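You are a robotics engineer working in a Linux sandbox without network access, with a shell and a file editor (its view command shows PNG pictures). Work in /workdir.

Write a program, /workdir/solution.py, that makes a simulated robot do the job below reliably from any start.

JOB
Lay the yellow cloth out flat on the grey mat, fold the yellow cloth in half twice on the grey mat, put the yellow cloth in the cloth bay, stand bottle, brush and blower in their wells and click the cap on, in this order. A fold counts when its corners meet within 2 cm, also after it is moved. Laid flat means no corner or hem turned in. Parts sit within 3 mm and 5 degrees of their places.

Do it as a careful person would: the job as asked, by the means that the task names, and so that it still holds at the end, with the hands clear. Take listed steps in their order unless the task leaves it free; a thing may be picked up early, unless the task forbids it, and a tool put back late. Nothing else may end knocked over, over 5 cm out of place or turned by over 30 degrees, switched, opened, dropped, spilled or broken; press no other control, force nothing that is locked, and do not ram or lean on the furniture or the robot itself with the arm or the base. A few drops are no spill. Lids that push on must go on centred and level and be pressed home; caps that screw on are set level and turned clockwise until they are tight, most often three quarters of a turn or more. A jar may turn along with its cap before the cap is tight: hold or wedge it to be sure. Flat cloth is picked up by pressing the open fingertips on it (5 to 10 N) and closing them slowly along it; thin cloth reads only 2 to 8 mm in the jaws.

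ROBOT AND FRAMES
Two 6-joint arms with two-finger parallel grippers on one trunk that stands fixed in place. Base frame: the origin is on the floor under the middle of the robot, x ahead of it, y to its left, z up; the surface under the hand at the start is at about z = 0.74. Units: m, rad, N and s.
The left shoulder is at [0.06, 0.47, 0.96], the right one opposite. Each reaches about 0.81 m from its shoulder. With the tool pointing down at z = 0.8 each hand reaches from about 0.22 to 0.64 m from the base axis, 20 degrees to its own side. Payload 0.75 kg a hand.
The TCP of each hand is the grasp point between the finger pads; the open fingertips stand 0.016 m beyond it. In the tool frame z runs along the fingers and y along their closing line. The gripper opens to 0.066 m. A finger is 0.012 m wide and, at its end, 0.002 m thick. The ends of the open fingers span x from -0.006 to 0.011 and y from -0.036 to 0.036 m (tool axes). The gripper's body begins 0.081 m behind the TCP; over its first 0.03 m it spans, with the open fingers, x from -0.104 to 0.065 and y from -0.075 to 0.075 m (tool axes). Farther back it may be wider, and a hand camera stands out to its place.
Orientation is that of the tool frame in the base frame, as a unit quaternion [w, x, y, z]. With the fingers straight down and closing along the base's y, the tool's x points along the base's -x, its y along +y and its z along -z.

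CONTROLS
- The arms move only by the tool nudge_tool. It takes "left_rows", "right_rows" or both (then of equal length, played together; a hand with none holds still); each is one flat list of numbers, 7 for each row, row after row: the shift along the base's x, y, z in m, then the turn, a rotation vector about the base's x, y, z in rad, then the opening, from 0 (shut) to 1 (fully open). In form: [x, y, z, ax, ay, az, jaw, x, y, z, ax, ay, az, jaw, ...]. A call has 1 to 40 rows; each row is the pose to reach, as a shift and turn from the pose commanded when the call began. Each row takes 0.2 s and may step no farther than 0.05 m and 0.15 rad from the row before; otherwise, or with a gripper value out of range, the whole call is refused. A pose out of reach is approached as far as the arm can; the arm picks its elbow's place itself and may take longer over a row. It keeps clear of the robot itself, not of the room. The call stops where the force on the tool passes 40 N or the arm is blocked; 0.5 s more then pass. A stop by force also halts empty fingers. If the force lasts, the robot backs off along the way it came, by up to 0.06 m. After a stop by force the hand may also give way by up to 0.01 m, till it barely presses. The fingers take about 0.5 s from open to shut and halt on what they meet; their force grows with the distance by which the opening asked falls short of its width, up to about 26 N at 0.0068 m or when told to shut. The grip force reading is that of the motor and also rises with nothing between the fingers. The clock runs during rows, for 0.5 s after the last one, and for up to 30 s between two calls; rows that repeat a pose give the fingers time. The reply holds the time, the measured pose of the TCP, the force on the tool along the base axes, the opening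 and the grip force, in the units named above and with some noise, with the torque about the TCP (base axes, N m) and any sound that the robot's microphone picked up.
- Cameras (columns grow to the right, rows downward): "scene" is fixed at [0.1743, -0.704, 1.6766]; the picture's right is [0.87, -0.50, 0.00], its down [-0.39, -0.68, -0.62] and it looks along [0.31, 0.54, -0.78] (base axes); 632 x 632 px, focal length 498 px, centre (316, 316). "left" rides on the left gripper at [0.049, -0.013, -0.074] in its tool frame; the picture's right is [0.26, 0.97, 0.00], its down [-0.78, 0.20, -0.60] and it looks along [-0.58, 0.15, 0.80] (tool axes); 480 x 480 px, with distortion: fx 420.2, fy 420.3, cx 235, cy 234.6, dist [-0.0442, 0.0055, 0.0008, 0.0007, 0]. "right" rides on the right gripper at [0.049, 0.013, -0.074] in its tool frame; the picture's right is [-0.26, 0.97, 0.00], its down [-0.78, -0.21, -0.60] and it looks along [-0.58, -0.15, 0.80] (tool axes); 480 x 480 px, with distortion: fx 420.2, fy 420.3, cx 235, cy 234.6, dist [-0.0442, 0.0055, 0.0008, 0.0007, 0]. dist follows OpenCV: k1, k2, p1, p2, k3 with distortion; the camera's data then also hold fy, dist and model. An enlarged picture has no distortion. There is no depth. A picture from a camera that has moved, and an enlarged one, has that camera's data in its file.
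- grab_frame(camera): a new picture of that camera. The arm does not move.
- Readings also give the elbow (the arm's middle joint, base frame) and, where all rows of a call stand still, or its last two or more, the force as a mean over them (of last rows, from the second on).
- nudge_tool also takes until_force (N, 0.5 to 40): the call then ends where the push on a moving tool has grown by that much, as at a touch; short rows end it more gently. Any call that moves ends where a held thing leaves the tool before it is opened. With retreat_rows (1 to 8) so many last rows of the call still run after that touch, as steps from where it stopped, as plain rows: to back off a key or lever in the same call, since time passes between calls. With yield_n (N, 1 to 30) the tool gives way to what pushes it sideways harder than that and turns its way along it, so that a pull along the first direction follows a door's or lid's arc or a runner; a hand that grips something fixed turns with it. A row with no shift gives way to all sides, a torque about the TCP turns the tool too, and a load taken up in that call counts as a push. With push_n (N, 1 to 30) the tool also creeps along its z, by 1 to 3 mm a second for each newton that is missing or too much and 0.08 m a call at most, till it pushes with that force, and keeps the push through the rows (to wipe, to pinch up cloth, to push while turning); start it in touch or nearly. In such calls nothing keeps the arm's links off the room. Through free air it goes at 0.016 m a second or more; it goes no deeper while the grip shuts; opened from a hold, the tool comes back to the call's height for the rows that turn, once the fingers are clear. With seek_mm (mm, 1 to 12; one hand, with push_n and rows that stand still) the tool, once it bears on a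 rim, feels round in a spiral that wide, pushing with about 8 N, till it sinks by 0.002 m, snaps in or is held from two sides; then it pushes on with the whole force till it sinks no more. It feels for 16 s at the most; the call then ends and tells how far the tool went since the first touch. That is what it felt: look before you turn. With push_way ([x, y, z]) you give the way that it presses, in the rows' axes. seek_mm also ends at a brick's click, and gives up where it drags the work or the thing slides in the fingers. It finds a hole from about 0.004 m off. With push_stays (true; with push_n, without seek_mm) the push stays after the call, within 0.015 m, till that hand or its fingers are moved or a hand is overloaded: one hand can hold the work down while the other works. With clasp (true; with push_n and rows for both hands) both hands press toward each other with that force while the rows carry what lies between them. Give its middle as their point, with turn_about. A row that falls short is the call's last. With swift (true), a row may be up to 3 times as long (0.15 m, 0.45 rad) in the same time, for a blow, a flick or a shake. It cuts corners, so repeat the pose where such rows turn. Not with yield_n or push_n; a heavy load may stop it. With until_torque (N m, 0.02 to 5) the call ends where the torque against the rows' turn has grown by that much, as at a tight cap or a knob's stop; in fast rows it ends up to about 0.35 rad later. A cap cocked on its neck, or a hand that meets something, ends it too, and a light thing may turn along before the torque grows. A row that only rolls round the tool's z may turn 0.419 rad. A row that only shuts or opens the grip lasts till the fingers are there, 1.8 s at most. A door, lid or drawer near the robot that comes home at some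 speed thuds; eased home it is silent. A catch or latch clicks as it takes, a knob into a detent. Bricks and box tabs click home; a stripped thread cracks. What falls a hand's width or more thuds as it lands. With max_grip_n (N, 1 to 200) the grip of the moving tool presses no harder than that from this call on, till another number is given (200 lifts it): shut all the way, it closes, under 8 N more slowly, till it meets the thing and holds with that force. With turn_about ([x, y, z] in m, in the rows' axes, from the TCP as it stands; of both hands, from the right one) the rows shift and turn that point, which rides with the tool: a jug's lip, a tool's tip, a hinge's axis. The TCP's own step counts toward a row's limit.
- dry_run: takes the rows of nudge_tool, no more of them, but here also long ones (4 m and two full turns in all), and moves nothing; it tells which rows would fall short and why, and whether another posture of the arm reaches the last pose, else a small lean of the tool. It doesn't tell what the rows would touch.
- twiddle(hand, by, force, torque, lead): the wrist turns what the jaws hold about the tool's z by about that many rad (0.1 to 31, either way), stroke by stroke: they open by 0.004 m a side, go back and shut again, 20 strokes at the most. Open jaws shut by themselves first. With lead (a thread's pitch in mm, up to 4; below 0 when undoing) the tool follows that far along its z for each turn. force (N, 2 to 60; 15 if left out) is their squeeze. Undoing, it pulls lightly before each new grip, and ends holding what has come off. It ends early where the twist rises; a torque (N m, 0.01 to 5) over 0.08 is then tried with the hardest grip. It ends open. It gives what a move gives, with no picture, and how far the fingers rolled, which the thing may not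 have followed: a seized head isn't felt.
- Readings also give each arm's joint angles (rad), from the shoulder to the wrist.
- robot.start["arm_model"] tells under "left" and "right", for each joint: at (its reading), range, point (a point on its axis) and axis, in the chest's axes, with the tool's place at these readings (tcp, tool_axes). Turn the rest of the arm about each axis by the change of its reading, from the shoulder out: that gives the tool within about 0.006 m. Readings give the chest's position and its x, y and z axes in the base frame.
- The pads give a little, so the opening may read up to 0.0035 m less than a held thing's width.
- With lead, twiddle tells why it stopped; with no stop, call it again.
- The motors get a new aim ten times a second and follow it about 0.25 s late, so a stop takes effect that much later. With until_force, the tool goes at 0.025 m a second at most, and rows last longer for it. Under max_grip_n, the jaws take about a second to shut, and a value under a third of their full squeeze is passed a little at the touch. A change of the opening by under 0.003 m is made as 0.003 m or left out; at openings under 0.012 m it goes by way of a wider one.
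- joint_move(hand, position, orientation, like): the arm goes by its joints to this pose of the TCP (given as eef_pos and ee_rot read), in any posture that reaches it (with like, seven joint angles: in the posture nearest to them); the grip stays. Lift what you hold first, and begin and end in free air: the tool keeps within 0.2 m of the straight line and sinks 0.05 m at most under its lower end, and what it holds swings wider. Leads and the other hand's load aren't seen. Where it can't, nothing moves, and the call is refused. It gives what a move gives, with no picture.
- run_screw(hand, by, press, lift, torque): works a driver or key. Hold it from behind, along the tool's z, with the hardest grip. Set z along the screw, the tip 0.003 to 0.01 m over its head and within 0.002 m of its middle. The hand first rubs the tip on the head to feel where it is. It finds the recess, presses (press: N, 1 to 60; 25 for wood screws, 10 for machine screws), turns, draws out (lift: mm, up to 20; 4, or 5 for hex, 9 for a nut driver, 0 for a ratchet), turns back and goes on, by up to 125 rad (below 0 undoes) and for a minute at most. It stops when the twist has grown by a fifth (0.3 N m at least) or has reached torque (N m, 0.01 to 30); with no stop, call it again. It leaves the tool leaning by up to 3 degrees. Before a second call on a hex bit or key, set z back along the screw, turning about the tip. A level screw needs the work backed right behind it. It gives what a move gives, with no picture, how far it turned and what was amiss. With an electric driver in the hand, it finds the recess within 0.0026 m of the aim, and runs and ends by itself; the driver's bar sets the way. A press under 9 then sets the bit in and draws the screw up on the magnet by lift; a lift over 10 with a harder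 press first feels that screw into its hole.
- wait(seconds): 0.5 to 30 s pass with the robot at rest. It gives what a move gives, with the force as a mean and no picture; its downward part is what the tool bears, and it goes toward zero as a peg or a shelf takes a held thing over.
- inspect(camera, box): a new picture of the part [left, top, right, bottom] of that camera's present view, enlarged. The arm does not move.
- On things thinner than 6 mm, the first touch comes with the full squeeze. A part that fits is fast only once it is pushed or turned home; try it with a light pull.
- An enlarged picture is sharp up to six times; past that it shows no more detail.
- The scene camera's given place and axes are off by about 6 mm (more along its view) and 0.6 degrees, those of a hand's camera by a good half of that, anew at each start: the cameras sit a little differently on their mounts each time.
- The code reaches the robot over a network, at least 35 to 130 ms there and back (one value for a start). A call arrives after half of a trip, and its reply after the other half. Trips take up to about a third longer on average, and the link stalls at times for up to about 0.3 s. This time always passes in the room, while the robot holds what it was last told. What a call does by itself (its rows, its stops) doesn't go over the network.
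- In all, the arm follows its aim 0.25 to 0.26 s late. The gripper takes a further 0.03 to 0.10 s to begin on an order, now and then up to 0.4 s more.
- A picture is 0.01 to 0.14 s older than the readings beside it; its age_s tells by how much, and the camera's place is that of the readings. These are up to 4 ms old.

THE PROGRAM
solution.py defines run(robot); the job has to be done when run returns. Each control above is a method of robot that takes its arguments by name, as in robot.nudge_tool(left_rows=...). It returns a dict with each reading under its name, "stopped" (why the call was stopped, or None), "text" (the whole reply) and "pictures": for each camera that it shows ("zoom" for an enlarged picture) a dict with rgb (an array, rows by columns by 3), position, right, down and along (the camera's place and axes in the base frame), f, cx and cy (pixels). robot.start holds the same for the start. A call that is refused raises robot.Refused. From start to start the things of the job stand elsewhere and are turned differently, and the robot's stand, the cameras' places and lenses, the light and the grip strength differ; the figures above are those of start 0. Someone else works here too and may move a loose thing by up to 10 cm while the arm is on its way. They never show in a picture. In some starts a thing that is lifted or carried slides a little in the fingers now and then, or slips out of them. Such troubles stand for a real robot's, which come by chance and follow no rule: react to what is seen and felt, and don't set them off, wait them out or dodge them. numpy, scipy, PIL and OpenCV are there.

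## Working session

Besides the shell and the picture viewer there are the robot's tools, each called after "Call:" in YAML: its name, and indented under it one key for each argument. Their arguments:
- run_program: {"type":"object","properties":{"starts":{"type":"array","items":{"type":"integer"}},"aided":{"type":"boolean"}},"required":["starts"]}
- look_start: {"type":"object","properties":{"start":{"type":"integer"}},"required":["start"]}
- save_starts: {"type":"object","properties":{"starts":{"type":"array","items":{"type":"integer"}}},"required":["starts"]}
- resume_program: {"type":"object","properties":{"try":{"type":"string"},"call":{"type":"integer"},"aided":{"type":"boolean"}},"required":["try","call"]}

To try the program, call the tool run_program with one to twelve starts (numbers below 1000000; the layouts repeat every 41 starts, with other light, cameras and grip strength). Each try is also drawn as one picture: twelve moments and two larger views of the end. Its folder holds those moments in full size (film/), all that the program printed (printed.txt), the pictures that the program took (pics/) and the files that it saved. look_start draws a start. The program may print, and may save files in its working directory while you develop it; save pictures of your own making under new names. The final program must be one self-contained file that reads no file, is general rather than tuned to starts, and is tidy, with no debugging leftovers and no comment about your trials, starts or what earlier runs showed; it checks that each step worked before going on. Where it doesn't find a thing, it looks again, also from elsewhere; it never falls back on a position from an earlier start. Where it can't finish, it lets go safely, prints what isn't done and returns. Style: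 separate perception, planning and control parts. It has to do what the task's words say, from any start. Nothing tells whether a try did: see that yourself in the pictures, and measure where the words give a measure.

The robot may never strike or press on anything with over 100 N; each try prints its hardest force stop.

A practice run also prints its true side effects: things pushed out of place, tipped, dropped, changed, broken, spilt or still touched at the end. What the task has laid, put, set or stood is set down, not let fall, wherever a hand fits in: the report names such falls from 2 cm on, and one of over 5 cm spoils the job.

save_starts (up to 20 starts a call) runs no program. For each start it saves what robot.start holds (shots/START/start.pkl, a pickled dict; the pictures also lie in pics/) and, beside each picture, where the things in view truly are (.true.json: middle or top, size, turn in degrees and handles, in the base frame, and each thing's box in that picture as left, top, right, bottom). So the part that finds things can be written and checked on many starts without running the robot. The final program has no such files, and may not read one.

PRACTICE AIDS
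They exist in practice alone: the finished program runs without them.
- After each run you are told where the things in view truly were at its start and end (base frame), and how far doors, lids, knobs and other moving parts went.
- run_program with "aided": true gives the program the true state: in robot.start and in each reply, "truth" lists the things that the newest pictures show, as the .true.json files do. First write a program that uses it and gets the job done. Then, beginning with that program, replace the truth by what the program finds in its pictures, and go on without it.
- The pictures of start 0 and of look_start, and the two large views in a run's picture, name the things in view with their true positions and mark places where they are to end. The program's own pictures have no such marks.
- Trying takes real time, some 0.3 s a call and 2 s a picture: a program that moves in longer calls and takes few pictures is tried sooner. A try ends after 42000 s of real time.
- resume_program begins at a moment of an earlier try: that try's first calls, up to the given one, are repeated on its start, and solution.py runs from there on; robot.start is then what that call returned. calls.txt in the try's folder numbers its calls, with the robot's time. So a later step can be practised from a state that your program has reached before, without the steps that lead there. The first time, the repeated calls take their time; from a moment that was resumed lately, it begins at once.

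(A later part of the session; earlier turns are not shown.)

Call:
run_program:
  starts: [217,219,226,229,239,214,215,231,222,208,212,242]
  aided: true

```text
start 217: the program ran to its end; ended at 721 s after 366 calls; force stops 2, the hardest at 40 N; side effects: screen cloth is still touched; picture: runs/078_start217/film.png
truly, at the start (base frame, m): yellow cloth middle [0.496, 0.2, 0.758], its own corners [[0.406, 0.276, 0.748], [0.415, 0.19, 0.741], [0.523, 0.085, 0.742], [0.531, 0.287, 0.768]], 25% lying open; grey mat top [0.485, -0.12, 0.74], turned -90.0 degrees; cloth bay top [0.473, -0.47, 0.752], turned -90.0 degrees; screen cleaner bottle middle [0.329, -0.436, 0.799], turned -13.0 degrees; red vent brush middle [0.329, -0.498, 0.79], turned -90.0 degrees; black dust blower middle [0.329, -0.565, 0.798], turned -90.0 degrees; blue spray cap middle [0.272, -0.353, 0.752], turned 89.0 degrees; cleaning board middle [0.467, -0.47, 0.744], turned -90.0 degrees; blue cleaning case middle [0.502, -0.47, 0.762], turned -90.0 degrees
truly, at the end (base frame, m): yellow cloth middle [0.445, -0.015, 0.783], its own corners [[0.437, 0.052, 0.741], [0.453, -0.118, 0.843], [0.363, -0.17, 0.752], [0.514, 0.071, 0.804]], 33% lying open; grey mat top [0.485, -0.12, 0.74], turned -90.0 degrees; cloth bay top [0.473, -0.47, 0.752], turned -90.0 degrees; screen cleaner bottle middle [0.329, -0.436, 0.799], turned -13.0 degrees; red vent brush middle [0.329, -0.498, 0.79], turned -90.0 degrees; black dust blower middle [0.329, -0.565, 0.798], turned -90.0 degrees; blue spray cap middle [0.272, -0.353, 0.752], turned 89.0 degrees; leaflet middle [0.778, -0.06, 0.873], turned -94.0 degrees; cleaning board middle [0.467, -0.47, 0.744], turned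 -90.0 degrees; blue cleaning case middle [0.502, -0.47, 0.762], turned -90.0 degrees
None 14:22:30
spreading: the corner is no longer there
spreading: the cloth slipped out
spreading: a pinch came up empty
spreading: the cloth slipped out
[721] TIME UP spread
real 4821

start 219: the program ran to its end; ended at 578 s after 375 calls; force stops 0; side effects: none; picture: runs/078_start219/film.png
truly, at the start (base frame, m): yellow cloth middle [0.481, 0.189, 0.758], its own corners [[0.365, 0.205, 0.751], [0.416, 0.128, 0.744], [0.585, 0.161, 0.741], [0.435, 0.284, 0.742]], 23% lying open; grey mat top [0.485, -0.12, 0.74], turned -90.0 degrees; cloth bay top [0.473, -0.47, 0.752], turned -90.0 degrees; screen cleaner bottle middle [0.333, -0.438, 0.799], turned 14.0 degrees; red vent brush middle [0.329, -0.498, 0.79], turned -90.0 degrees; black dust blower middle [0.301, -0.596, 0.798], turned 112.0 degrees; blue spray cap middle [0.265, -0.492, 0.752], turned -93.0 degrees; cleaning board middle [0.467, -0.47, 0.744], turned -90.0 degrees; blue cleaning case middle [0.502, -0.47, 0.762], turned -90.0 degrees; white lead plug middle [0.596, -0.643, 0.752], turned 0.0 degrees
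truly, at the end (base frame, m): yellow cloth middle [0.474, -0.481, 0.757], its own corners [[0.552, -0.415, 0.757], [0.555, -0.413, 0.756], [0.553, -0.416, 0.765], [0.559, -0.412, 0.76]], 25% lying open; grey mat top [0.485, -0.12, 0.74], turned -90.0 degrees; cloth bay top [0.473, -0.47, 0.752], turned -90.0 degrees; screen cleaner bottle middle [0.601, -0.408, 0.803], turned -1.0 degrees; red vent brush middle [0.6, -0.466, 0.794], turned -135.0 degrees; black dust blower middle [0.6, -0.528, 0.802], turned 101.0 degrees; blue spray cap middle [0.601, -0.408, 0.844], turned 106.0 degrees; cleaning board middle [0.467, -0.47, 0.744], turned -90.0 degrees; blue cleaning case middle [0.502, -0.47, 0.762], turned -90.0 degrees
None 14:21:49
[204] FLAT after 171 0.98 sides [307, 316, 311, 310] skew -0.7 z [8, 11, 7, 8] at [466, -95] 113
[242] F1 far/near [-3, 5, 13] [-4, 4, 7] sheet [316, 155, 326, 151] 12 excess 17 136
[311] F2 max 20 near-far [-4, 10, 5] sheet [159, 167, 156, 147] 13 excess 18 178
[349] BAY max 10 [82, 56, 760] outline [-77, -98] [87, 68] excess 6 206
[381] sits bottle True true [1.4, -1.1, -0.2] 0
[412] sits brush True true [-0.1, -0.0, 0.0] 0
[443] sits blower True true [-1.1, 0.0, 0.0] 0
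[574] sits cap True true [0.2, 0.1, -1.2] 0
[574] DONE []
real 2690

start 226: the program ran to its end; ended at 721 s after 380 calls; force stops 0; side effects: none; picture: runs/078_start226/film.png
truly, at the start (base frame, m): yellow cloth middle [0.537, 0.245, 0.76], its own corners [[0.437, 0.288, 0.747], [0.462, 0.229, 0.741], [0.6, 0.133, 0.741], [0.527, 0.334, 0.741]], 23% lying open; cloth bay top [0.473, -0.47, 0.752], turned -90.0 degrees; screen cleaner bottle middle [0.301, -0.425, 0.799], turned 69.0 degrees; red vent brush middle [0.403, -0.646, 0.75], turned 6.0 degrees; black dust blower middle [0.306, -0.556, 0.798], turned -81.0 degrees; blue spray cap middle [0.307, -0.489, 0.762], turned 88.0 degrees; cleaning board middle [0.467, -0.47, 0.744], turned -90.0 degrees; blue cleaning case middle [0.502, -0.47, 0.762], turned -90.0 degrees
truly, at the end (base frame, m): yellow cloth middle [0.494, -0.069, 0.743], its own corners [[0.655, 0.071, 0.764], [0.63, -0.236, 0.741], [0.321, -0.211, 0.743], [0.365, 0.094, 0.753]], 95% lying open; grey mat top [0.485, -0.12, 0.74], turned -90.0 degrees; cloth bay top [0.473, -0.47, 0.752], turned -90.0 degrees; screen cleaner bottle middle [0.301, -0.425, 0.799], turned 69.0 degrees; red vent brush middle [0.403, -0.646, 0.75], turned 6.0 degrees; black dust blower middle [0.306, -0.556, 0.798], turned -81.0 degrees; blue spray cap middle [0.307, -0.489, 0.762], turned 88.0 degrees; leaflet middle [0.768, -0.042, 0.873], turned -79.0 degrees
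None 14:22:32
spreading: the corner is no longer there
[721] TIME UP spread
real 4383

start 229: the program ran to its end; ended at 721 s after 406 calls; force stops 0; side effects: screen cloth is still touched; picture: runs/078_start229/film.png
truly, at the start (base frame, m): yellow cloth middle [0.468, 0.249, 0.759], its own corners [[0.349, 0.257, 0.747], [0.408, 0.193, 0.746], [0.59, 0.211, 0.745], [0.441, 0.353, 0.741]], 22% lying open; grey mat top [0.485, -0.07, 0.74], turned -90.0 degrees; cloth bay top [0.473, -0.42, 0.752], turned -90.0 degrees; screen cleaner bottle middle [0.3, -0.445, 0.799], turned 164.0 degrees; red vent brush middle [0.346, -0.46, 0.79], turned 88.0 degrees; black dust blower middle [0.326, -0.544, 0.798], turned 5.0 degrees; blue spray cap middle [0.339, -0.339, 0.762], turned 138.0 degrees; cleaning board middle [0.467, -0.42, 0.744], turned -90.0 degrees; blue cleaning case middle [0.502, -0.42, 0.762], turned -90.0 degrees; white lead plug middle [0.596, -0.593, 0.752], turned 0.0 degrees; grey lead plug middle [0.583, -0.653, 0.752], turned -2.0 degrees; white lead middle [0.69, -0.593, 0.751]
truly, at the end (base frame, m): yellow cloth middle [0.337, -0.059, 0.751], its own corners [[0.325, -0.175, 0.781], [0.426, -0.166, 0.766], [0.292, 0.088, 0.751], [0.38, 0.066, 0.747]], 32% lying open; grey mat top [0.485, -0.07, 0.74], turned -90.0 degrees; cloth bay top [0.473, -0.42, 0.752], turned -90.0 degrees; screen cleaner bottle middle [0.3, -0.445, 0.799], turned 164.0 degrees; red vent brush middle [0.346, -0.46, 0.79], turned 88.0 degrees; black dust blower middle [0.326, -0.544, 0.798], turned 5.0 degrees; blue spray cap middle [0.339, -0.339, 0.762], turned 138.0 degrees; cleaning board middle [0.467, -0.42, 0.744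], turned -90.0 degrees; blue cleaning case middle [0.502, -0.42, 0.762], turned -90.0 degrees
None 14:22:20
[38] searched bottle err [-0.3, -0.1, 0.4] tilt 0 seen 0.1
[193] FLAT after 154 0.98 sides [312, 317, 312, 311] skew -0.0 z [2, 5, 4, 5] at [478, -62] 114
[235] F1 far/near [8, -1, 6] [6, 25, 3] sheet [320, 161, 321, 143] 11 excess 15 134
the cloth: the strip's far end is out of reach
[285] F1 far/near [8, -1, 6] [3, 19, 3] sheet [322, 161, 309, 145] 10 excess 14 169
the cloth: the strip's far end is out of reach
[335] F1 far/near [5, 1, 6] [0, 16, 10] sheet [325, 163, 298, 143] 11 excess 15 205
the cloth: the strip's far end is out of reach
[387] F1 far/near [6, 1, 5] [-2, 17, 10] sheet [323, 162, 302, 144] 9 excess 12 241
the cloth: a pose is out of reach
[721] TIME UP spread
real 4984

start 239: the program ran to its end; ended at 721 s after 352 calls; force stops 2, the hardest at 41 N; side effects: none; picture: runs/078_start239/film.png
truly, at the start (base frame, m): yellow cloth middle [0.422, 0.301, 0.76], its own corners [[0.342, 0.373, 0.753], [0.357, 0.313, 0.741], [0.445, 0.198, 0.741], [0.436, 0.4, 0.756]], 21% lying open; grey mat top [0.435, -0.07, 0.74], turned -90.0 degrees; cloth bay top [0.423, -0.42, 0.752], turned -90.0 degrees; screen cleaner bottle middle [0.267, -0.4, 0.799], turned -59.0 degrees; red vent brush middle [0.279, -0.448, 0.79], turned -90.0 degrees; black dust blower middle [0.279, -0.515, 0.798], turned -90.0 degrees; blue spray cap middle [0.354, -0.573, 0.752], turned 0.0 degrees; blue cleaning case middle [0.452, -0.42, 0.762], turned -90.0 degrees; cleaning board middle [0.417, -0.42, 0.744], turned -90.0 degrees; white lead plug middle [0.546, -0.593, 0.752], turned 0.0 degrees; white lead middle [0.64, -0.593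, 0.751]; grey lead plug middle [0.533, -0.653, 0.752], turned -2.0 degrees
truly, at the end (base frame, m): yellow cloth middle [0.375, -0.018, 0.743], its own corners [[0.259, 0.125, 0.769], [0.293, -0.169, 0.743], [0.537, -0.165, 0.746], [0.492, 0.131, 0.741]], 84% lying open; grey mat top [0.435, -0.07, 0.74], turned -90.0 degrees; cloth bay top [0.423, -0.42, 0.752], turned -90.0 degrees; screen cleaner bottle middle [0.267, -0.4, 0.799], turned -59.0 degrees; red vent brush middle [0.279, -0.448, 0.79], turned -90.0 degrees; black dust blower middle [0.279, -0.515, 0.798], turned -90.0 degrees; blue spray cap middle [0.354, -0.573, 0.752], turned 0.0 degrees; cleaning board middle [0.417, -0.42, 0.744], turned -90.0 degrees; leaflet middle [0.792, -0.041, 0.873], turned -85.0 degrees; blue cleaning case middle [0.452, -0.42, 0.762], turned -90.0 degrees; white lead plug middle [0.546, -0.593, 0.752], turned 0.0 degrees; grey lead plug middle [0.533, -0.653, 0.752], turned -2.0 degrees
None 14:21:55
spreading: the corner is no longer there
spreading: the arms have no free way
[721] TIME UP spread
real 4527

start 214: the program ran to its end; ended at 580 s after 371 calls; force stops 0; side effects: none; picture: runs/078_start214/film.png
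truly, at the start (base frame, m): yellow cloth middle [0.527, 0.246, 0.758], its own corners [[0.435, 0.32, 0.754], [0.461, 0.255, 0.741], [0.574, 0.145, 0.744], [0.567, 0.328, 0.757]], 22% lying open; grey mat top [0.435, -0.07, 0.74], turned -90.0 degrees; cloth bay top [0.423, -0.42, 0.752], turned -90.0 degrees; screen cleaner bottle middle [0.308, -0.218, 0.756], turned -3.0 degrees; red vent brush middle [0.265, -0.463, 0.79], turned 170.0 degrees; black dust blower middle [0.278, -0.545, 0.798], turned -73.0 degrees; blue spray cap middle [0.279, -0.39, 0.762], turned -90.0 degrees; cleaning board middle [0.417, -0.42, 0.744], turned -90.0 degrees; blue cleaning case middle [0.452, -0.42, 0.762], turned -90.0 degrees; leaflet middle [0.722, -0.014, 0.873], turned -74.0 degrees
truly, at the end (base frame, m): yellow cloth middle [0.41, -0.443, 0.757], its own corners [[0.474, -0.36, 0.753], [0.486, -0.377, 0.755], [0.465, -0.358, 0.759], [0.478, -0.352, 0.753]], 26% lying open; grey mat top [0.435, -0.07, 0.74], turned -90.0 degrees; cloth bay top [0.422, -0.421, 0.752], turned -90.0 degrees; screen cleaner bottle middle [0.549, -0.358, 0.803], turned 25.0 degrees; red vent brush middle [0.549, -0.416, 0.794], turned 169.0 degrees; black dust blower middle [0.549, -0.477, 0.802], turned -108.0 degrees; blue spray cap middle [0.549, -0.358, 0.844], turned -47.0 degrees; cleaning board middle [0.417, -0.42, 0.744], turned -90.0 degrees; blue cleaning case middle [0.451, -0.42, 0.762], turned -90.0 degrees; white lead plug middle [0.546, -0.593, 0.752], turned 0.0 degrees; grey lead plug middle [0.534, -0.653, 0.752], turned -2.0 degrees
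None 14:22:29
[270] FLAT after 199 0.99 sides [312, 315, 315, 308] skew 0.5 z [1, 1, 5, 2] at [420, -63] 152
[313] F1 far/near [-9, 22, -4] [-6, 13, 5] sheet [326, 164, 312, 147] 9 excess 14 171
[386] F2 max 36 near-far [-7, 19, 2] sheet [168, 181, 147, 155] 17 excess 28 215
[424] BAY max 29 [53, 59, 755] outline [-98, -105] [79, 67] excess 17 243
[458] sits bottle True true [-0.8, -0.8, -0.2] 0
[492] sits brush True true [-1.0, -0.1, 0.0] 0
[524] sits blower True true [0.0, 1.0, 0.0] 0
[576] sits cap True true [-0.3, 0.5, -1.2] 0
[576] DONE []
real 2775

start 215: the program ran to its end; ended at 620 s after 419 calls; force stops 0; side effects: none; picture: runs/078_start215/film.png
truly, at the start (base frame, m): yellow cloth middle [0.463, 0.261, 0.76], its own corners [[0.376, 0.327, 0.753], [0.397, 0.269, 0.741], [0.473, 0.144, 0.741], [0.481, 0.348, 0.755]], 22% lying open; grey mat top [0.435, -0.07, 0.74], turned -90.0 degrees; cloth bay top [0.423, -0.42, 0.752], turned -90.0 degrees; screen cleaner bottle middle [0.279, -0.325, 0.799], turned -90.0 degrees; red vent brush middle [0.279, -0.448, 0.79], turned -90.0 degrees; black dust blower middle [0.283, -0.547, 0.798], turned -178.0 degrees; blue spray cap middle [0.274, -0.375, 0.762], turned 98.0 degrees; cleaning board middle [0.417, -0.42, 0.744], turned -90.0 degrees; blue cleaning case middle [0.452, -0.42, 0.762], turned -90.0 degrees
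truly, at the end (base frame, m): yellow cloth middle [0.42, -0.428, 0.757], its own corners [[0.498, -0.367, 0.757], [0.498, -0.363, 0.757], [0.497, -0.356, 0.762], [0.503, -0.353, 0.759]], 25% lying open; grey mat top [0.435, -0.07, 0.74], turned -90.0 degrees; cloth bay top [0.423, -0.42, 0.752], turned -90.0 degrees; screen cleaner bottle middle [0.551, -0.357, 0.803], turned -136.0 degrees; red vent brush middle [0.552, -0.416, 0.794], turned -135.0 degrees; black dust blower middle [0.55, -0.479, 0.802], turned 151.0 degrees; blue spray cap middle [0.551, -0.357, 0.844], turned 100.0 degrees; cleaning board middle [0.417, -0.42, 0.744], turned -90.0 degrees; blue cleaning case middle [0.452, -0.42, 0.762], turned -90.0 degrees; white lead plug middle [0.546, -0.593, 0.752], turned 0.0 degrees; grey lead plug middle [0.534, -0.653, 0.752], turned -2.0 degrees
truly, parts that move: brown carton back bottom flap turns from 90 (shut) to 0 (open) degrees: 0 at the start, 0 to 0 on the way, 0 at the end
None 14:22:30
[303] FLAT after 234 1.0 sides [309, 317, 316, 310] skew 0.7 z [1, 4, 1, 5] at [398, -58] 197
[350] F1 far/near [1, 0, 2] [-1, 10, 0] sheet [317, 163, 319, 150] 6 excess 10 219
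[422] F2 max 20 near-far [0, 15, 4] sheet [162, 181, 160, 157] 17 excess 28 263
[461] BAY max 15 [76, 61, 759] outline [-79, -98] [81, 73] excess 18 291
[495] sits bottle True true [-1.1, 0.2, -0.2] 0
[527] sits brush True true [-0.2, 0.1, 0.0] 0
[558] sits blower True true [-1.0, -0.7, 0.0] 0
[563] searched cap err [0.1, -0.2, -0.1] tilt 0 seen 0.1
[568] searched cap err [-0.1, 0.0, -0.1] tilt 0 seen 0.1
[572] searched cap err [0.2, -0.2, -0.1] tilt 0 seen 0.1
seating the cap: the cap does not stay in its place
[616] sits cap True true [-0.4, 1.2, -1.2] 0
[616] DONE []
real 2945

start 231: the program ran to its end; ended at 585 s after 388 calls; force stops 0; side effects: none; picture: runs/078_start231/film.png
truly, at the start (base frame, m): yellow cloth middle [0.468, 0.117, 0.759], its own corners [[0.357, 0.141, 0.749], [0.41, 0.073, 0.745], [0.556, 0.084, 0.741], [0.442, 0.226, 0.753]], 23% lying open; grey mat top [0.435, -0.17, 0.74], turned -90.0 degrees; cloth bay top [0.423, -0.52, 0.752], turned -90.0 degrees; screen cleaner bottle middle [0.279, -0.425, 0.799], turned -90.0 degrees; red vent brush middle [0.269, -0.596, 0.79], turned 127.0 degrees; black dust blower middle [0.246, -0.72, 0.758], turned 7.0 degrees; blue spray cap middle [0.279, -0.49, 0.762], turned -90.0 degrees; blue cleaning case middle [0.452, -0.52, 0.762], turned -90.0 degrees; cleaning board middle [0.417, -0.52, 0.744], turned -90.0 degrees
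truly, at the end (base frame, m): yellow cloth middle [0.427, -0.529, 0.757], its own corners [[0.508, -0.47, 0.755], [0.515, -0.469, 0.753], [0.501, -0.452, 0.756], [0.521, -0.475, 0.756]], 26% lying open; grey mat top [0.435, -0.17, 0.74], turned -90.0 degrees; cloth bay top [0.423, -0.52, 0.752], turned -90.0 degrees; screen cleaner bottle middle [0.551, -0.458, 0.803], turned -92.0 degrees; red vent brush middle [0.552, -0.516, 0.794], turned 105.0 degrees; black dust blower middle [0.55, -0.577, 0.802], turned -160.0 degrees; blue spray cap middle [0.551, -0.458, 0.844], turned -75.0 degrees; cleaning board middle [0.417, -0.52, 0.744], turned -90.0 degrees; blue cleaning case middle [0.452, -0.52, 0.762], turned -90.0 degrees
None 14:21:49
[237] FLAT after 173 0.99 sides [313, 317, 312, 308] skew -0.5 z [1, 5, 14, 8] at [420, -149] 139
[278] F1 far/near [-5, 4, 3] [-8, -12, 6] sheet [318, 166, 318, 147] 8 excess 13 160
[348] F2 max 26 near-far [-1, 10, 1] sheet [158, 177, 163, 153] 14 excess 24 204
[386] BAY max 30 [88, 54, 755] outline [-75, -100] [98, 73] excess 18 232
[418] sits bottle True true [-1.3, 0.3, -0.2] 0
[448] sits brush True true [0.7, 0.5, 0.0] 0
[541] sits blower True true [-1.6, 1.7, 0.0] 0
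[582] sits cap True true [-0.6, 0.4, -1.2] 0
[582] DONE []
real 2718

start 222: the program ran to its end; ended at 723 s after 433 calls; force stops 0; side effects: care bottle is still touched; picture: runs/078_start222/film.png
truly, at the start (base frame, m): yellow cloth middle [0.496, 0.171, 0.76], its own corners [[0.392, 0.208, 0.753], [0.443, 0.12, 0.741], [0.589, 0.069, 0.743], [0.462, 0.258, 0.741]], 23% lying open; grey mat top [0.485, -0.17, 0.74], turned -90.0 degrees; cloth bay top [0.473, -0.52, 0.752], turned -90.0 degrees; screen cleaner bottle middle [0.3, -0.321, 0.756], turned -180.0 degrees; red vent brush middle [0.321, -0.493, 0.79], turned 141.0 degrees; black dust blower middle [0.315, -0.619, 0.798], turned -149.0 degrees; blue spray cap middle [0.322, -0.442, 0.762], turned -9.0 degrees; cleaning board middle [0.467, -0.52, 0.744], turned -90.0 degrees; blue cleaning case middle [0.502, -0.52, 0.762], turned -90.0 degrees
truly, at the end (base frame, m): yellow cloth middle [0.47, -0.536, 0.757], its own corners [[0.544, -0.466, 0.755], [0.542, -0.467, 0.753], [0.55, -0.474, 0.762], [0.558, -0.463, 0.77]], 26% lying open; grey mat top [0.485, -0.17, 0.74], turned -90.0 degrees; cloth bay top [0.473, -0.52, 0.752], turned -90.0 degrees; screen cleaner bottle middle [0.603, -0.458, 0.875], turned 113.0 degrees; red vent brush middle [0.321, -0.493, 0.79], turned 141.0 degrees; black dust blower middle [0.315, -0.619, 0.798], turned -149.0 degrees; blue spray cap middle [0.322, -0.442, 0.762], turned -9.0 degrees; blue cleaning case middle [0.502, -0.52, 0.762], turned -90.0 degrees; cleaning board middle [0.467, -0.52, 0.744], turned -90.0 degrees; white lead plug middle [0.596, -0.693, 0.752], turned 0.0 degrees; white lead middle [0.69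, -0.693, 0.751]; leaflet middle [0.814, -0.234, 0.873], turned -77.0 degrees; white lead plug middle [0.784, -0.693, 0.752], turned 179.0 degrees; grey lead plug middle [0.583, -0.753, 0.752], turned -2.0 degrees; lead board middle [0.69, -0.748, 0.744], turned -90.0 degrees; grey lead middle [0.69, -0.753, 0.751]
None 14:22:25
spreading: the corner is no longer there
[540] FLAT after 470 0.99 sides [310, 311, 312, 314] skew -0.6 z [1, 4, 12, 4] at [461, -150] 316
[581] F1 far/near [0, 6, 2] [2, 14, 11] sheet [317, 155, 321, 153] 10 excess 14 335
[663] F2 max 23 near-far [5, -3, 16] sheet [154, 158, 162, 153] 10 excess 14 388
[702] BAY max 24 [76, 53, 760] outline [-83, -99] [93, 63] excess 8 417
[723] TIME UP parts
real 4020

start 208: the program ran to its end; ended at 663 s after 429 calls; force stops 0; side effects: none; picture: runs/078_start208/film.png
truly, at the start (base frame, m): yellow cloth middle [0.528, 0.272, 0.758], its own corners [[0.437, 0.341, 0.745], [0.431, 0.246, 0.741], [0.608, 0.191, 0.742], [0.555, 0.381, 0.741]], 24% lying open; cloth bay top [0.473, -0.42, 0.752], turned -90.0 degrees; screen cleaner bottle middle [0.318, -0.313, 0.799], turned 10.0 degrees; red vent brush middle [0.304, -0.456, 0.79], turned 25.0 degrees; black dust blower middle [0.329, -0.515, 0.798], turned -90.0 degrees; blue spray cap middle [0.329, -0.39, 0.762], turned -90.0 degrees; cleaning board middle [0.467, -0.42, 0.744], turned -90.0 degrees; blue cleaning case middle [0.502, -0.42, 0.762], turned -90.0 degrees; white lead plug middle [0.596, -0.593, 0.752], turned 0.0 degrees; grey lead plug middle [0.583, -0.653, 0.752], turned -2.0 degrees
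truly, at the end (base frame, m): yellow cloth middle [0.46, -0.42, 0.757], its own corners [[0.528, -0.337, 0.755], [0.519, -0.338, 0.763], [0.527, -0.35, 0.758], [0.52, -0.342, 0.762]], 26% lying open; grey mat top [0.485, -0.07, 0.74], turned -90.0 degrees; cloth bay top [0.47, -0.416, 0.752], turned -90.0 degrees; screen cleaner bottle middle [0.597, -0.353, 0.803], turned -42.0 degrees; red vent brush middle [0.598, -0.411, 0.794], turned 28.0 degrees; black dust blower middle [0.599, -0.472, 0.802], turned -116.0 degrees; blue spray cap middle [0.597, -0.353, 0.844], turned -173.0 degrees; cleaning board middle [0.467, -0.42, 0.744], turned -90.0 degrees; blue cleaning case middle [0.499, -0.416, 0.762], turned -90.0 degrees; white lead plug middle [0.596, -0.593, 0.752], turned 0.0 degrees
None 14:21:51
spreading: the corner is no longer there
[360] FLAT after 292 0.98 sides [313, 316, 311, 314] skew 0.9 z [6, 7, 4, 3] at [472, -64] 217
[399] F1 far/near [-8, 1, 7] [-10, -13, 3] sheet [314, 157, 321, 155] 7 excess 10 240
[477] F2 max 20 near-far [-5, -1, 5] sheet [156, 159, 153, 156] 12 excess 17 284
[516] BAY max 16 [52, 74, 759] outline [-96, -90] [77, 79] excess 7 313
[551] sits bottle True true [-1.0, -0.7, -0.2] 0
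[584] sits brush True true [0.1, 1.3, 0.0] 0
[616] sits blower True true [1.3, 1.0, 0.0] 0
[659] sits cap True true [-0.8, 0.5, -1.2] 0
[659] DONE []
real 3288

start 212: the program ran to its end; ended at 722 s after 443 calls; force stops 0; side effects: care puffer is still touched; picture: runs/078_start212/film.png
truly, at the start (base frame, m): yellow cloth middle [0.58, 0.338, 0.759], its own corners [[0.463, 0.362, 0.747], [0.513, 0.298, 0.741], [0.648, 0.248, 0.742], [0.602, 0.436, 0.741]], 28% lying open; grey mat top [0.485, -0.02, 0.74], turned -90.0 degrees; cloth bay top [0.473, -0.37, 0.752], turned -90.0 degrees; screen cleaner bottle middle [0.307, -0.289, 0.799], turned -148.0 degrees; red vent brush middle [0.304, -0.39, 0.79], turned 98.0 degrees; black dust blower middle [0.328, -0.486, 0.798], turned -170.0 degrees; blue spray cap middle [0.329, -0.34, 0.762], turned -90.0 degrees; cleaning board middle [0.467, -0.37, 0.744], turned -90.0 degrees; blue cleaning case middle [0.502, -0.37, 0.762], turned -90.0 degrees
truly, at the end (base frame, m): yellow cloth middle [0.469, -0.381, 0.756], its own corners [[0.548, -0.313, 0.755], [0.549, -0.31, 0.754], [0.55, -0.317, 0.767], [0.553, -0.316, 0.76]], 26% lying open; grey mat top [0.485, -0.02, 0.74], turned -90.0 degrees; cloth bay top [0.473, -0.37, 0.752], turned -90.0 degrees; screen cleaner bottle middle [0.601, -0.309, 0.803], turned -163.0 degrees; red vent brush middle [0.602, -0.365, 0.794], turned 144.0 degrees; black dust blower middle [0.6, -0.429, 0.877], turned -122.0 degrees; blue spray cap middle [0.329, -0.34, 0.762], turned -90.0 degrees; blue cleaning case middle [0.502, -0.37, 0.762], turned -90.0 degrees; white lead plug middle [0.596, -0.543, 0.752], turned 0.0 degrees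; white lead middle [0.69, -0.543, 0.751]; cleaning board middle [0.467, -0.37, 0.744], turned -90.0 degrees; lead board middle [0.69, -0.598, 0.744], turned -90.0 degrees; grey lead middle [0.69, -0.603, 0.751]; white lead plug middle [0.784, -0.543, 0.752], turned 179.0 degrees; blue lead middle [0.69, -0.658, 0.75]; grey lead plug middle [0.797, -0.603, 0.752], turned -178.0 degrees
None 14:21:49
spreading: the corner is no longer there
[494] FLAT after 428 0.98 sides [309, 314, 313, 313] skew -2.1 z [1, 1, 11, 5] at [506, -32] 286
[529] F1 far/near [1, 4, 1] [2, 3, 13] sheet [319, 165, 322, 148] 6 excess 12 306
[600] F2 max 24 near-far [2, -5, 14] sheet [158, 169, 167, 153] 7 excess 16 349
[638] BAY max 15 [77, 56, 759] outline [-87, -99] [83, 71] excess 8 377
[674] sits bottle True true [0.3, -0.7, -0.2] 0
[704] sits brush True true [1.4, 1.0, 0.0] 0
[722] TIME UP parts
real 3790

start 242: the program ran to its end; ended at 689 s after 430 calls; force stops 0; side effects: none; picture: runs/078_start242/film.png
truly, at the start (base frame, m): yellow cloth middle [0.469, 0.141, 0.76], its own corners [[0.359, 0.144, 0.749], [0.418, 0.065, 0.741], [0.581, 0.117, 0.743], [0.426, 0.241, 0.741]], 21% lying open; grey mat top [0.435, -0.17, 0.74], turned -90.0 degrees; cloth bay top [0.423, -0.52, 0.752], turned -90.0 degrees; screen cleaner bottle middle [0.262, -0.443, 0.799], turned -135.0 degrees; red vent brush middle [0.279, -0.548, 0.79], turned -90.0 degrees; black dust blower middle [0.271, -0.62, 0.798], turned 158.0 degrees; blue spray cap middle [0.279, -0.49, 0.762], turned -90.0 degrees; cleaning board middle [0.417, -0.52, 0.744], turned -90.0 degrees; blue cleaning case middle [0.452, -0.52, 0.762], turned -90.0 degrees; white lead plug middle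 [0.546, -0.693, 0.752], turned 0.0 degrees
truly, at the end (base frame, m): yellow cloth middle [0.419, -0.537, 0.756], its own corners [[0.494, -0.469, 0.763], [0.495, -0.46, 0.758], [0.497, -0.462, 0.756], [0.496, -0.461, 0.755]], 26% lying open; grey mat top [0.435, -0.17, 0.74], turned -90.0 degrees; cloth bay top [0.423, -0.52, 0.752], turned -90.0 degrees; screen cleaner bottle middle [0.551, -0.458, 0.803], turned -151.0 degrees; red vent brush middle [0.55, -0.517, 0.794], turned -77.0 degrees; black dust blower middle [0.551, -0.577, 0.802], turned 142.0 degrees; blue spray cap middle [0.551, -0.458, 0.844], turned -89.0 degrees; cleaning board middle [0.417, -0.52, 0.744], turned -90.0 degrees; blue cleaning case middle [0.452, -0.52, 0.762], turned -90.0 degrees
None 14:21:51
[402] FLAT after 337 0.97 sides [314, 314, 310, 312] skew -0.9 z [4, 1, 12, 7] at [422, -146] 217
[440] F1 far/near [2, 5, 2] [2, 15, 7] sheet [317, 166, 314, 149] 6 excess 13 238
[509] F2 max 16 near-far [-2, 1, 5] sheet [159, 178, 164, 146] 8 excess 25 281
[547] BAY max 11 [73, 57, 758] outline [-85, -99] [78, 63] excess 6 310
[581] sits bottle True true [-0.6, 0.1, -0.2] 0
[613] sits brush True true [-0.5, -1.0, 0.0] 0
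[645] sits blower True true [-0.6, 1.1, 0.0] 0
[685] sits cap True true [0.1, 0.1, -1.2] 0
[685] DONE []
real 3724
```

```bash
cd /workdir/dev; python f2stage.py 078; python story.py 078_217 078_226 078_239 | cut -c1-230
```

```text
078_208 F1 [-8,1,7][-10,-13,3]    seen [-10,-6]  true -14  -5 | first -15 -10 n 1 down  -4 -14 out  -4  -2 max 20
078_212 F1 [1,4,1][2,3,13]        seen [-4,-8]   true  -5 -10 | first -28  -4 n 1 down  -9 -11 out   1  -5 max 24
078_214 F1 [-9,22,-4][-6,13,5]    seen [-4,2]    true   0 -11 | first -31  -8 n 1 down -14  -2 out  -8  17 max 36
078_215 F1 [1,0,2][-1,10,0]       seen [1,-6]    true   1 -11 | first -33  -1 n 1 down  -6  -1 out   1  14 max 20
078_219 F1 [-3,5,13][-4,4,7]      seen [-8,-14]  true  -8 -14 | first -19   4 n 1 down  -7  -4 out  -4   9 max 20
078_222 F1 [0,6,2][2,14,11]       seen [-17,-3]  true -16  -4 | first  -8 -19 n 1 down  -2 -10 out   5  -3 max 23
078_231 F1 [-5,4,3][-8,-12,6]     seen [1,-7]    true   0  -9 | first -27  -1 n 1 down  -5  -3 out  -1  10 max 26
078_242 F1 [2,5,2][2,15,7]        seen [0,-7]    true   1  -7 | first -29  -7 n 1 down  -9 -10 out  -2   1 max 16
078 median [-27.5   -5.5   -7.    -7.    -1.75   5.5 ] mad [ 6.7  6.7  3.   5.9  4.1 11.8]
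== 078_217
 42: A0.25 pinch l0@27/1.8
 69: A0.34 pinch r0@24/1.4
 89: A0.43 !!FAILED spread the corner is no longer there ['spread_once', 
 103: A0.37 !!STOP stopped in row 3 (right hand): the held thing left the  pinch l3@23/2.8 r0@14/1.8 str 265 => lay (opposite)
 150: A0.82 sk-7.8 z[1,43,29,1] sup0.48 q-2.0 [65,11,13,5] {0:65,16:11,32:13,5:53,26:29} T[72,65,52,2] pinch l2@25/2.8 r1@21/2.4 str 264 => lay (opposite)
 195: A0.85 sk-8.9 z[2,10,7,18] sup0.64 q-0.0 [77,1,2,12] {0:77,48:12} T[71,7,4,3] !!STOP stopped in row 2 (left hand): the held thing left the t pinch l2@21/2.4 r3@4/1.0 !!FAILED spread the cloth slipped out ['tidy', 'spread_once
 244: A0.26 !!STOP stopped in row 1 (right hand): the held thing left the  pinch l1@69/0.0 r2@31/2.8 pinch l1@67/2.8 r2@30/2.8 str 356 => lay (opposite)
 306: A0.49 !!STOP stopped in row 4 (left hand): the force on the tool pas pinch l0@40/0.0 r3@8/2.8 pinch l0@44/0.0 r3@7/2.4 !!FAILED spread a pinch came up empty ['spread_once', 'pinch_t
 344: A0.49 !!STOP stopped in row 2 (left hand): the force on the tool pas pinch l0@19/2.4 r3@6/1.0 !!FAILED spread the cloth slipped out ['spread_once', 'stretch
 384: A0.33 !!STOP stopped in row 2 (right hand): the held thing left the  pinch l0@32/3.8 r2@25/2.1 str 348 => lay (opposite)
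 429: A0.41 pinch l0@22/4.2 r3@44/1.0 str 372 => lay (opposite)
 474: A0.35 pinch l0@10/4.6 r2@22/3.2 str 311 => lay (opposite)
 526: A0.34 pinch r2@25/2.4
 556: A0.30 pinch r2@25/2.4 l0@26/3.2 str 371 => lay (opposite)
 591: A0.29 pinch l3@105/3.2 r2@17/8.0 str 327 => lay (opposite)
 644: A0.53 pinch l0@26/2.4
 669: A0.36 pinch r1@2/3.2
 696: A0.30 pinch r1@1/2.4 l0@36/2.8
== 078_226
 42: A0.23 pinch l0@25/1.9
 73: A0.43 pinch r0@22/5.9
 95: A0.50 pinch r0@21/1.9 l3@21/3.0 str 268 => lay (opposite)
 136: A0.79 sk-9.7 z[9,17,29,1] sup0.52 q-2.2 [59,34,17,5] {0:59,16:34,32:17,4:54,25:30} T[103,73,55,3] !!FAILED spread the corner is no longer there ['tidy', 'spread
 145: A0.78 sk-9.7 z[9,17,29,1] sup0.53 q-2.2 [60,36,18,4] {0:60,16:36,32:18,4:54,25:30} T[104,74,56,2] pinch l2@22/3.0 r1@17/3.0 str 221 => lay (opposite)
 191: A0.77 sk1.2 z[7,3,3,5] sup0.48 q-1.0 [4,4,61,70] {32:61,48:70} T[44,61,61,66] pinch r0@32/3.7
 225: A0.31 pinch r0@28/3.3 l2@24/2.2 str 375 => lay (opposite)
 257: A0.25 pinch l1@61/7.4 r0@38/6.7 str 270 => lay (opposite)
 307: A0.39 pinch l2@28/3.3
 336: A0.25 pinch r2@27/1.9
 368: A0.33 pinch r2@29/1.9 l0@29/3.3 str 351 => lay (opposite)
 406: A0.34 pinch l0@19/6.7 r1@90/3.3 str 339 => lay (opposite)
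 449: A0.43 pinch r2@23/8.1
 480: A0.44 pinch r2@25/2.2 l0@25/2.6 str 371 => lay (opposite)
 517: A0.43 pinch l0@22/2.2 r1@85/3.0 str 321 => lay (opposite)
 570: A0.70 sk-22.9 z[3,3,3,24] sup0.52 q-1.2 [127,7,35,54] {0:127,32:35,48:54} T[201,6,66,93] pinch l3@19/3.3 r2@22/3.7 => lay (opposite)
 609: A0.90 sk-11.1 z[9,7,1,1] sup0.55 q-0.8 [15,4,44,8] {0:15,32:44,24:22} T[13,6,75,7] => draw [-66, -49]
 631: A0.97 sk-9.4 z[9,1,1,2] sup0.85 q-1.2 [10,6,26,4] {32:26} T[7,3,59,3] => sweep left [562, 29] 0.5
 653: A0.97 sk-9.3 z[9,1,1,2] sup0.85 q-1.5 [10,6,26,5] {32:26} T[7,3,57,4] E[0] [l110 r158 s137,l101 s98,,l91] => draw [44, 2]
 674: A0.98 sk-9.3 z[9,1,1,1] sup0.86 q-2.2 [9,5,23,10] {32:23} T[8,2,54,9] E[0] [l109 r158 s130,l132 s103,,l86] pinch l0@18/3.0 r1@18/3.3 => lay (opposite)
 707: A0.97 sk7.7 z[3,1,23,20] sup0.77 q3.3 [5,6,4,28] {48:28} T[2,7,19,46]
== 078_239
 44: A0.22 !!STOP stopped in row 2 (left hand): the held thing left the t pinch l0@32/2.2
 77: A0.41 pinch r0@27/2.0
 97: A0.49 pinch r0@27/1.8 l3@22/2.3 str 252 => lay (opposite)
 138: A0.69 sup0.40 q-2.3 [97,112,31,5] {0:97,16:112,32:31} T[144,199,31,4] pinch r2@24/2.6
 172: A0.37 pinch r2@24/2.5 l0@16/7.2 str 365 => lay (opposite)
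 214: A0.35 pinch r2@19/2.6
 247: A0.41 pinch r2@19/2.5 l0@18/3.8 str 351 => lay (opposite)
 284: A0.39 !!STOP stopped in row 2 (right hand): the held thing left the  pinch l0@89/2.0 r2@13/1.7 str 329 => lay (opposite)
 340: A0.45 !!STOP stopped in row 2 (left hand): the force on the tool pas pinch l0@22/2.3
 366: A0.35 pinch r0@23/2.6
 402: A0.44 !!FAILED spread the corner is no longer there ['spread_once', 
 417: A0.36 !!STOP stopped in row 2 (left hand): the held thing left the t pinch l2@11/1.8 r3@36/3.2 str 299 => lay (opposite)
 465: A0.45 !!STOP stopped in row 3 (left hand): the force on the tool pas pinch l2@19/1.7 r1@17/2.7 str 276 => lay (opposite)
 522: A0.78 sk11.3 z[1,11,7,25] sup0.50 q0.0 [2,9,31,83] {32:31,48:83,28:21} T[1,14,43,129] => draw [-82, 33] => lay (opposite)
 550: A0.81 sk8.6 z[1,11,14,21] sup0.60 q1.0 [3,1,40,74] {32:40,48:74} T[2,6,74,123] pinch l0@20/3.4 r1@17/9.2 => lay (opposite)
 597: A0.87 sk3.9 z[6,22,22,17] sup0.50 q1.2 [7,32,40,34] {16:32,32:40,48:34,27:31,40:10} T[5,83,99,28] pinch l3@13/0.6 r2@27/3.1 pinch l3@25/2.1 r2@26/3.1 str 242 => lay (opposite)
 650: A0.82 sk2.5 z[16,1,5,16] sup0.44 q-3.5 [27,11,11,66] {0:27,16:11,32:11,48:66} T[23,8,9,77] !!FAILED spread the arms have no free way ['draw', 'stroke', '
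 663: A0.82 sk2.5 z[16,1,5,16] sup0.44 q-3.3 [28,9,13,65] {0:28,32:13,48:65} T[24,8,9,77] pinch l0@12/2.7 r1@23/2.9 => lay (opposite)
 711: A0.84 sk-5.6 z[3,6,1,30] sup0.61 q-4.0 [34,4,17,55] {0:34,32:17,48:55} T[66,8,23,63]
```

```bash
cd /workdir/dev; cat seq.py; cat f1stage.py; python f1stage.py 078 | cut -c1-250; cat tops.py
```

```text
"""python seq.py out RUN from to cols size"""
import sys; sys.path.insert(0,'/workdir/dev')
from devrun import *
T=[]
for a in sys.argv[4:]:
    run,lo,hi=a.split(':')[:3]; cams=(a.split(':')+['lrs'])[3]; D=load_dev(run.replace('_','_start'))
    T+=[(e['v'].rgb,f"{run} {e['clock']:.0f} {e['v'].camera}") for e in D['L'] if float(lo)<=e['clock']<=float(hi) and e['v'].camera[0] in cams]
montage([t[0] for t in T],sys.argv[1],int(sys.argv[2]),int(sys.argv[3]),[t[1] for t in T]); print(len(T))
import re,glob,ast,sys,numpy as np
norm=np.linalg.norm
def parse(l):
    m=re.search(r"(\{.*\})? ?\((\[\[.*\]\]), [\d.]+\)",l); H=ast.literal_eval(m[1]) if m[1] else None
    return H,np.array(ast.literal_eval(m[2]),float)
for pat in sys.argv[1:]:
  for f in sorted(glob.glob(f'/workdir/runs/{pat}_*/log.txt')):
    L=open(f).read().split('\n')
    for i,l in enumerate(L):
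        if 'FLAT after' not in l: continue
        S={}
        for m in L[i+1:i+14]:
            k=m.split('] ',1)[-1].split(' ')[0]
            if k in('pinched','hang','carried','released'): S[k if k!='carried' or 'hang' not in S else 'laid']=parse(m)
            if 'FAILED' in m or k=='released': break
        if 'laid' not in S or 'released' not in S: continue
        H,C=S['pinched']; out=f.split('/')[-2].replace('_start','_')+' t%4s z%-14s'%(l.split()[4],re.search(r' z (\[.*?\])',l)[1].replace(' ',''))
        for h in 'lr':
            T=np.array(H[h][2]); k=np.argsort(np.abs(C[:,1]-T[1]))[:2]; k=k[np.argsort(C[k,0])]  # near(bottom), far(top)
            a=norm(C[k]-T,axis=1); Hh,Ch=S['hang']; Th=np.array(Hh[h][2]); b=Th[2]-Ch[k,2]; yy=Ch[k,1]-Th[1]
            Hl,Cl=S['laid']; c=Cl[k,1]-Hl[h][2][1]; Cr=S['released'][1]; e=Cr[k[1]]-Cr[k[0]]
            out+=' |%s pin %3.0f %3.0f hang %3.0f %3.0f y%3.0f %3.0f laid %3.0f %3.0f end %3.0f %3.0f'%(h,*a,*b,*yy,*c,e[0],e[1])
        print(out)
078_208 t 292 z[6,7,4,3]      |l pin 146  98 hang 147 133 y  7   7 laid 139 127 end -10 -13 |r pin 144 141 hang 132 130 y  6  19 laid 141 141 end  -9   1
078_212 t 428 z[1,1,11,5]     |l pin 147 140 hang 146 142 y  6  20 laid 139 142 end   2   3 |r pin 138 142 hang 131 128 y  5   8 laid 138 142 end   1   4
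078_214 t 199 z[1,1,5,2]      |l pin 145 142 hang 146 144 y-11  16 laid 124 136 end  -6  13 |r pin 135 149 hang 139 140 y-17  -4 laid 124 144 end  -9  22
078_215 t 234 z[1,4,1,5]      |l pin 145 142 hang 145 144 y -1   9 laid 126 135 end  -1  10 |r pin 141 140 hang 135 129 y 14  12 laid 141 140 end   1   0
078_219 t 171 z[8,11,7,8]     |l pin 146 142 hang 147 145 y -2  16 laid 141 144 end  -4   4 |r pin 136 142 hang 138 126 y-18  13 laid 136 140 end  -3   5
078_222 t 470 z[1,4,12,4]     |l pin 144 140 hang 142 143 y-10  19 laid 127 142 end   2  14 |r pin 134 143 hang 135 138 y -1  10 laid 137 142 end   0   6
078_229 t 154 z[2,5,4,5]      |l pin 133 133 hang 144 143 y -5  15 laid 119 143 end  11  23 |r pin 142 144 hang 141 131 y 10  14 laid 138 134 end   7  -3
078_231 t 173 z[1,5,14,8]     |l pin 143 122 hang 147 131 y  9  25 laid 134 119 end  -9 -12 |r pin 143 143 hang 136 130 y 13  16 laid 140 144 end  -5   4
078_242 t 337 z[4,1,12,7]     |l pin 145 142 hang 148 144 y -4  21 laid 125 140 end   2  15 |r pin 142 144 hang 137 133 y-11   5 laid 138 143 end   2   5
"""python tops.py out cols size RUN:from:to ... : top views of each outline, with true corners"""
import sys; sys.path.insert(0,'/workdir/dev')
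from devrun import *
T=[];N=[]
for a in sys.argv[4:]:
    run,lo,hi=a.split(':')[:3]; D=load_dev(run.replace('_','_start')); cal=D['cal']
    for ev in [e for e in D['events'] if e['kind']=='outline']:
        L=[e for e in D['L'] if e['n']<=ev['n'] and e['v'].camera!='scene']; t=L[-1]['clock']
        if not float(lo)<=t<=float(hi): continue
        L=[e for e in L if e['clock']>t-6][-4:]
        c=ev['centre']; g=at_height(c[:2]+np.stack(np.meshgrid(np.linspace(.21,-.21,420),np.linspace(.21,-.21,420),indexing='ij'),-1),TABLE+.003)
        im=np.zeros((420,420,3),np.float32); 
        for e in L[::-1] if 'r' in a.split(':')[3:] else L:
            v=e['v']; px=v.project(g); clear=top_view(v,g,cal.arm)[1]; im[clear]=sample(v.rgb.astype(np.float32),px)[clear]
        y=im[(im[...,0]>1.5*im[...,2])].mean(0) if 1 else 0
        m=(im[...,0]>1.5*im[...,2]); im[m]=np.clip((im[m]-y)*2.2+y*.85,0,255)
        im=im.astype(np.uint8)
        for k,p in enumerate(ev['C']):
            q=(int(210-(p[1]-c[1])*1000),int(210-(p[0]-c[0])*1000)); cv2.circle(im,q,4,(255,0,0),1); cv2.putText(im,str(k),(q[0]+6,q[1]-4),0,.5,(255,0,0),1)
        T.append(im); N.append(f'{run} {t:.0f}')
montage(T,sys.argv[1],int(sys.argv[2]),int(sys.argv[3]),N); print(len(T))
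```

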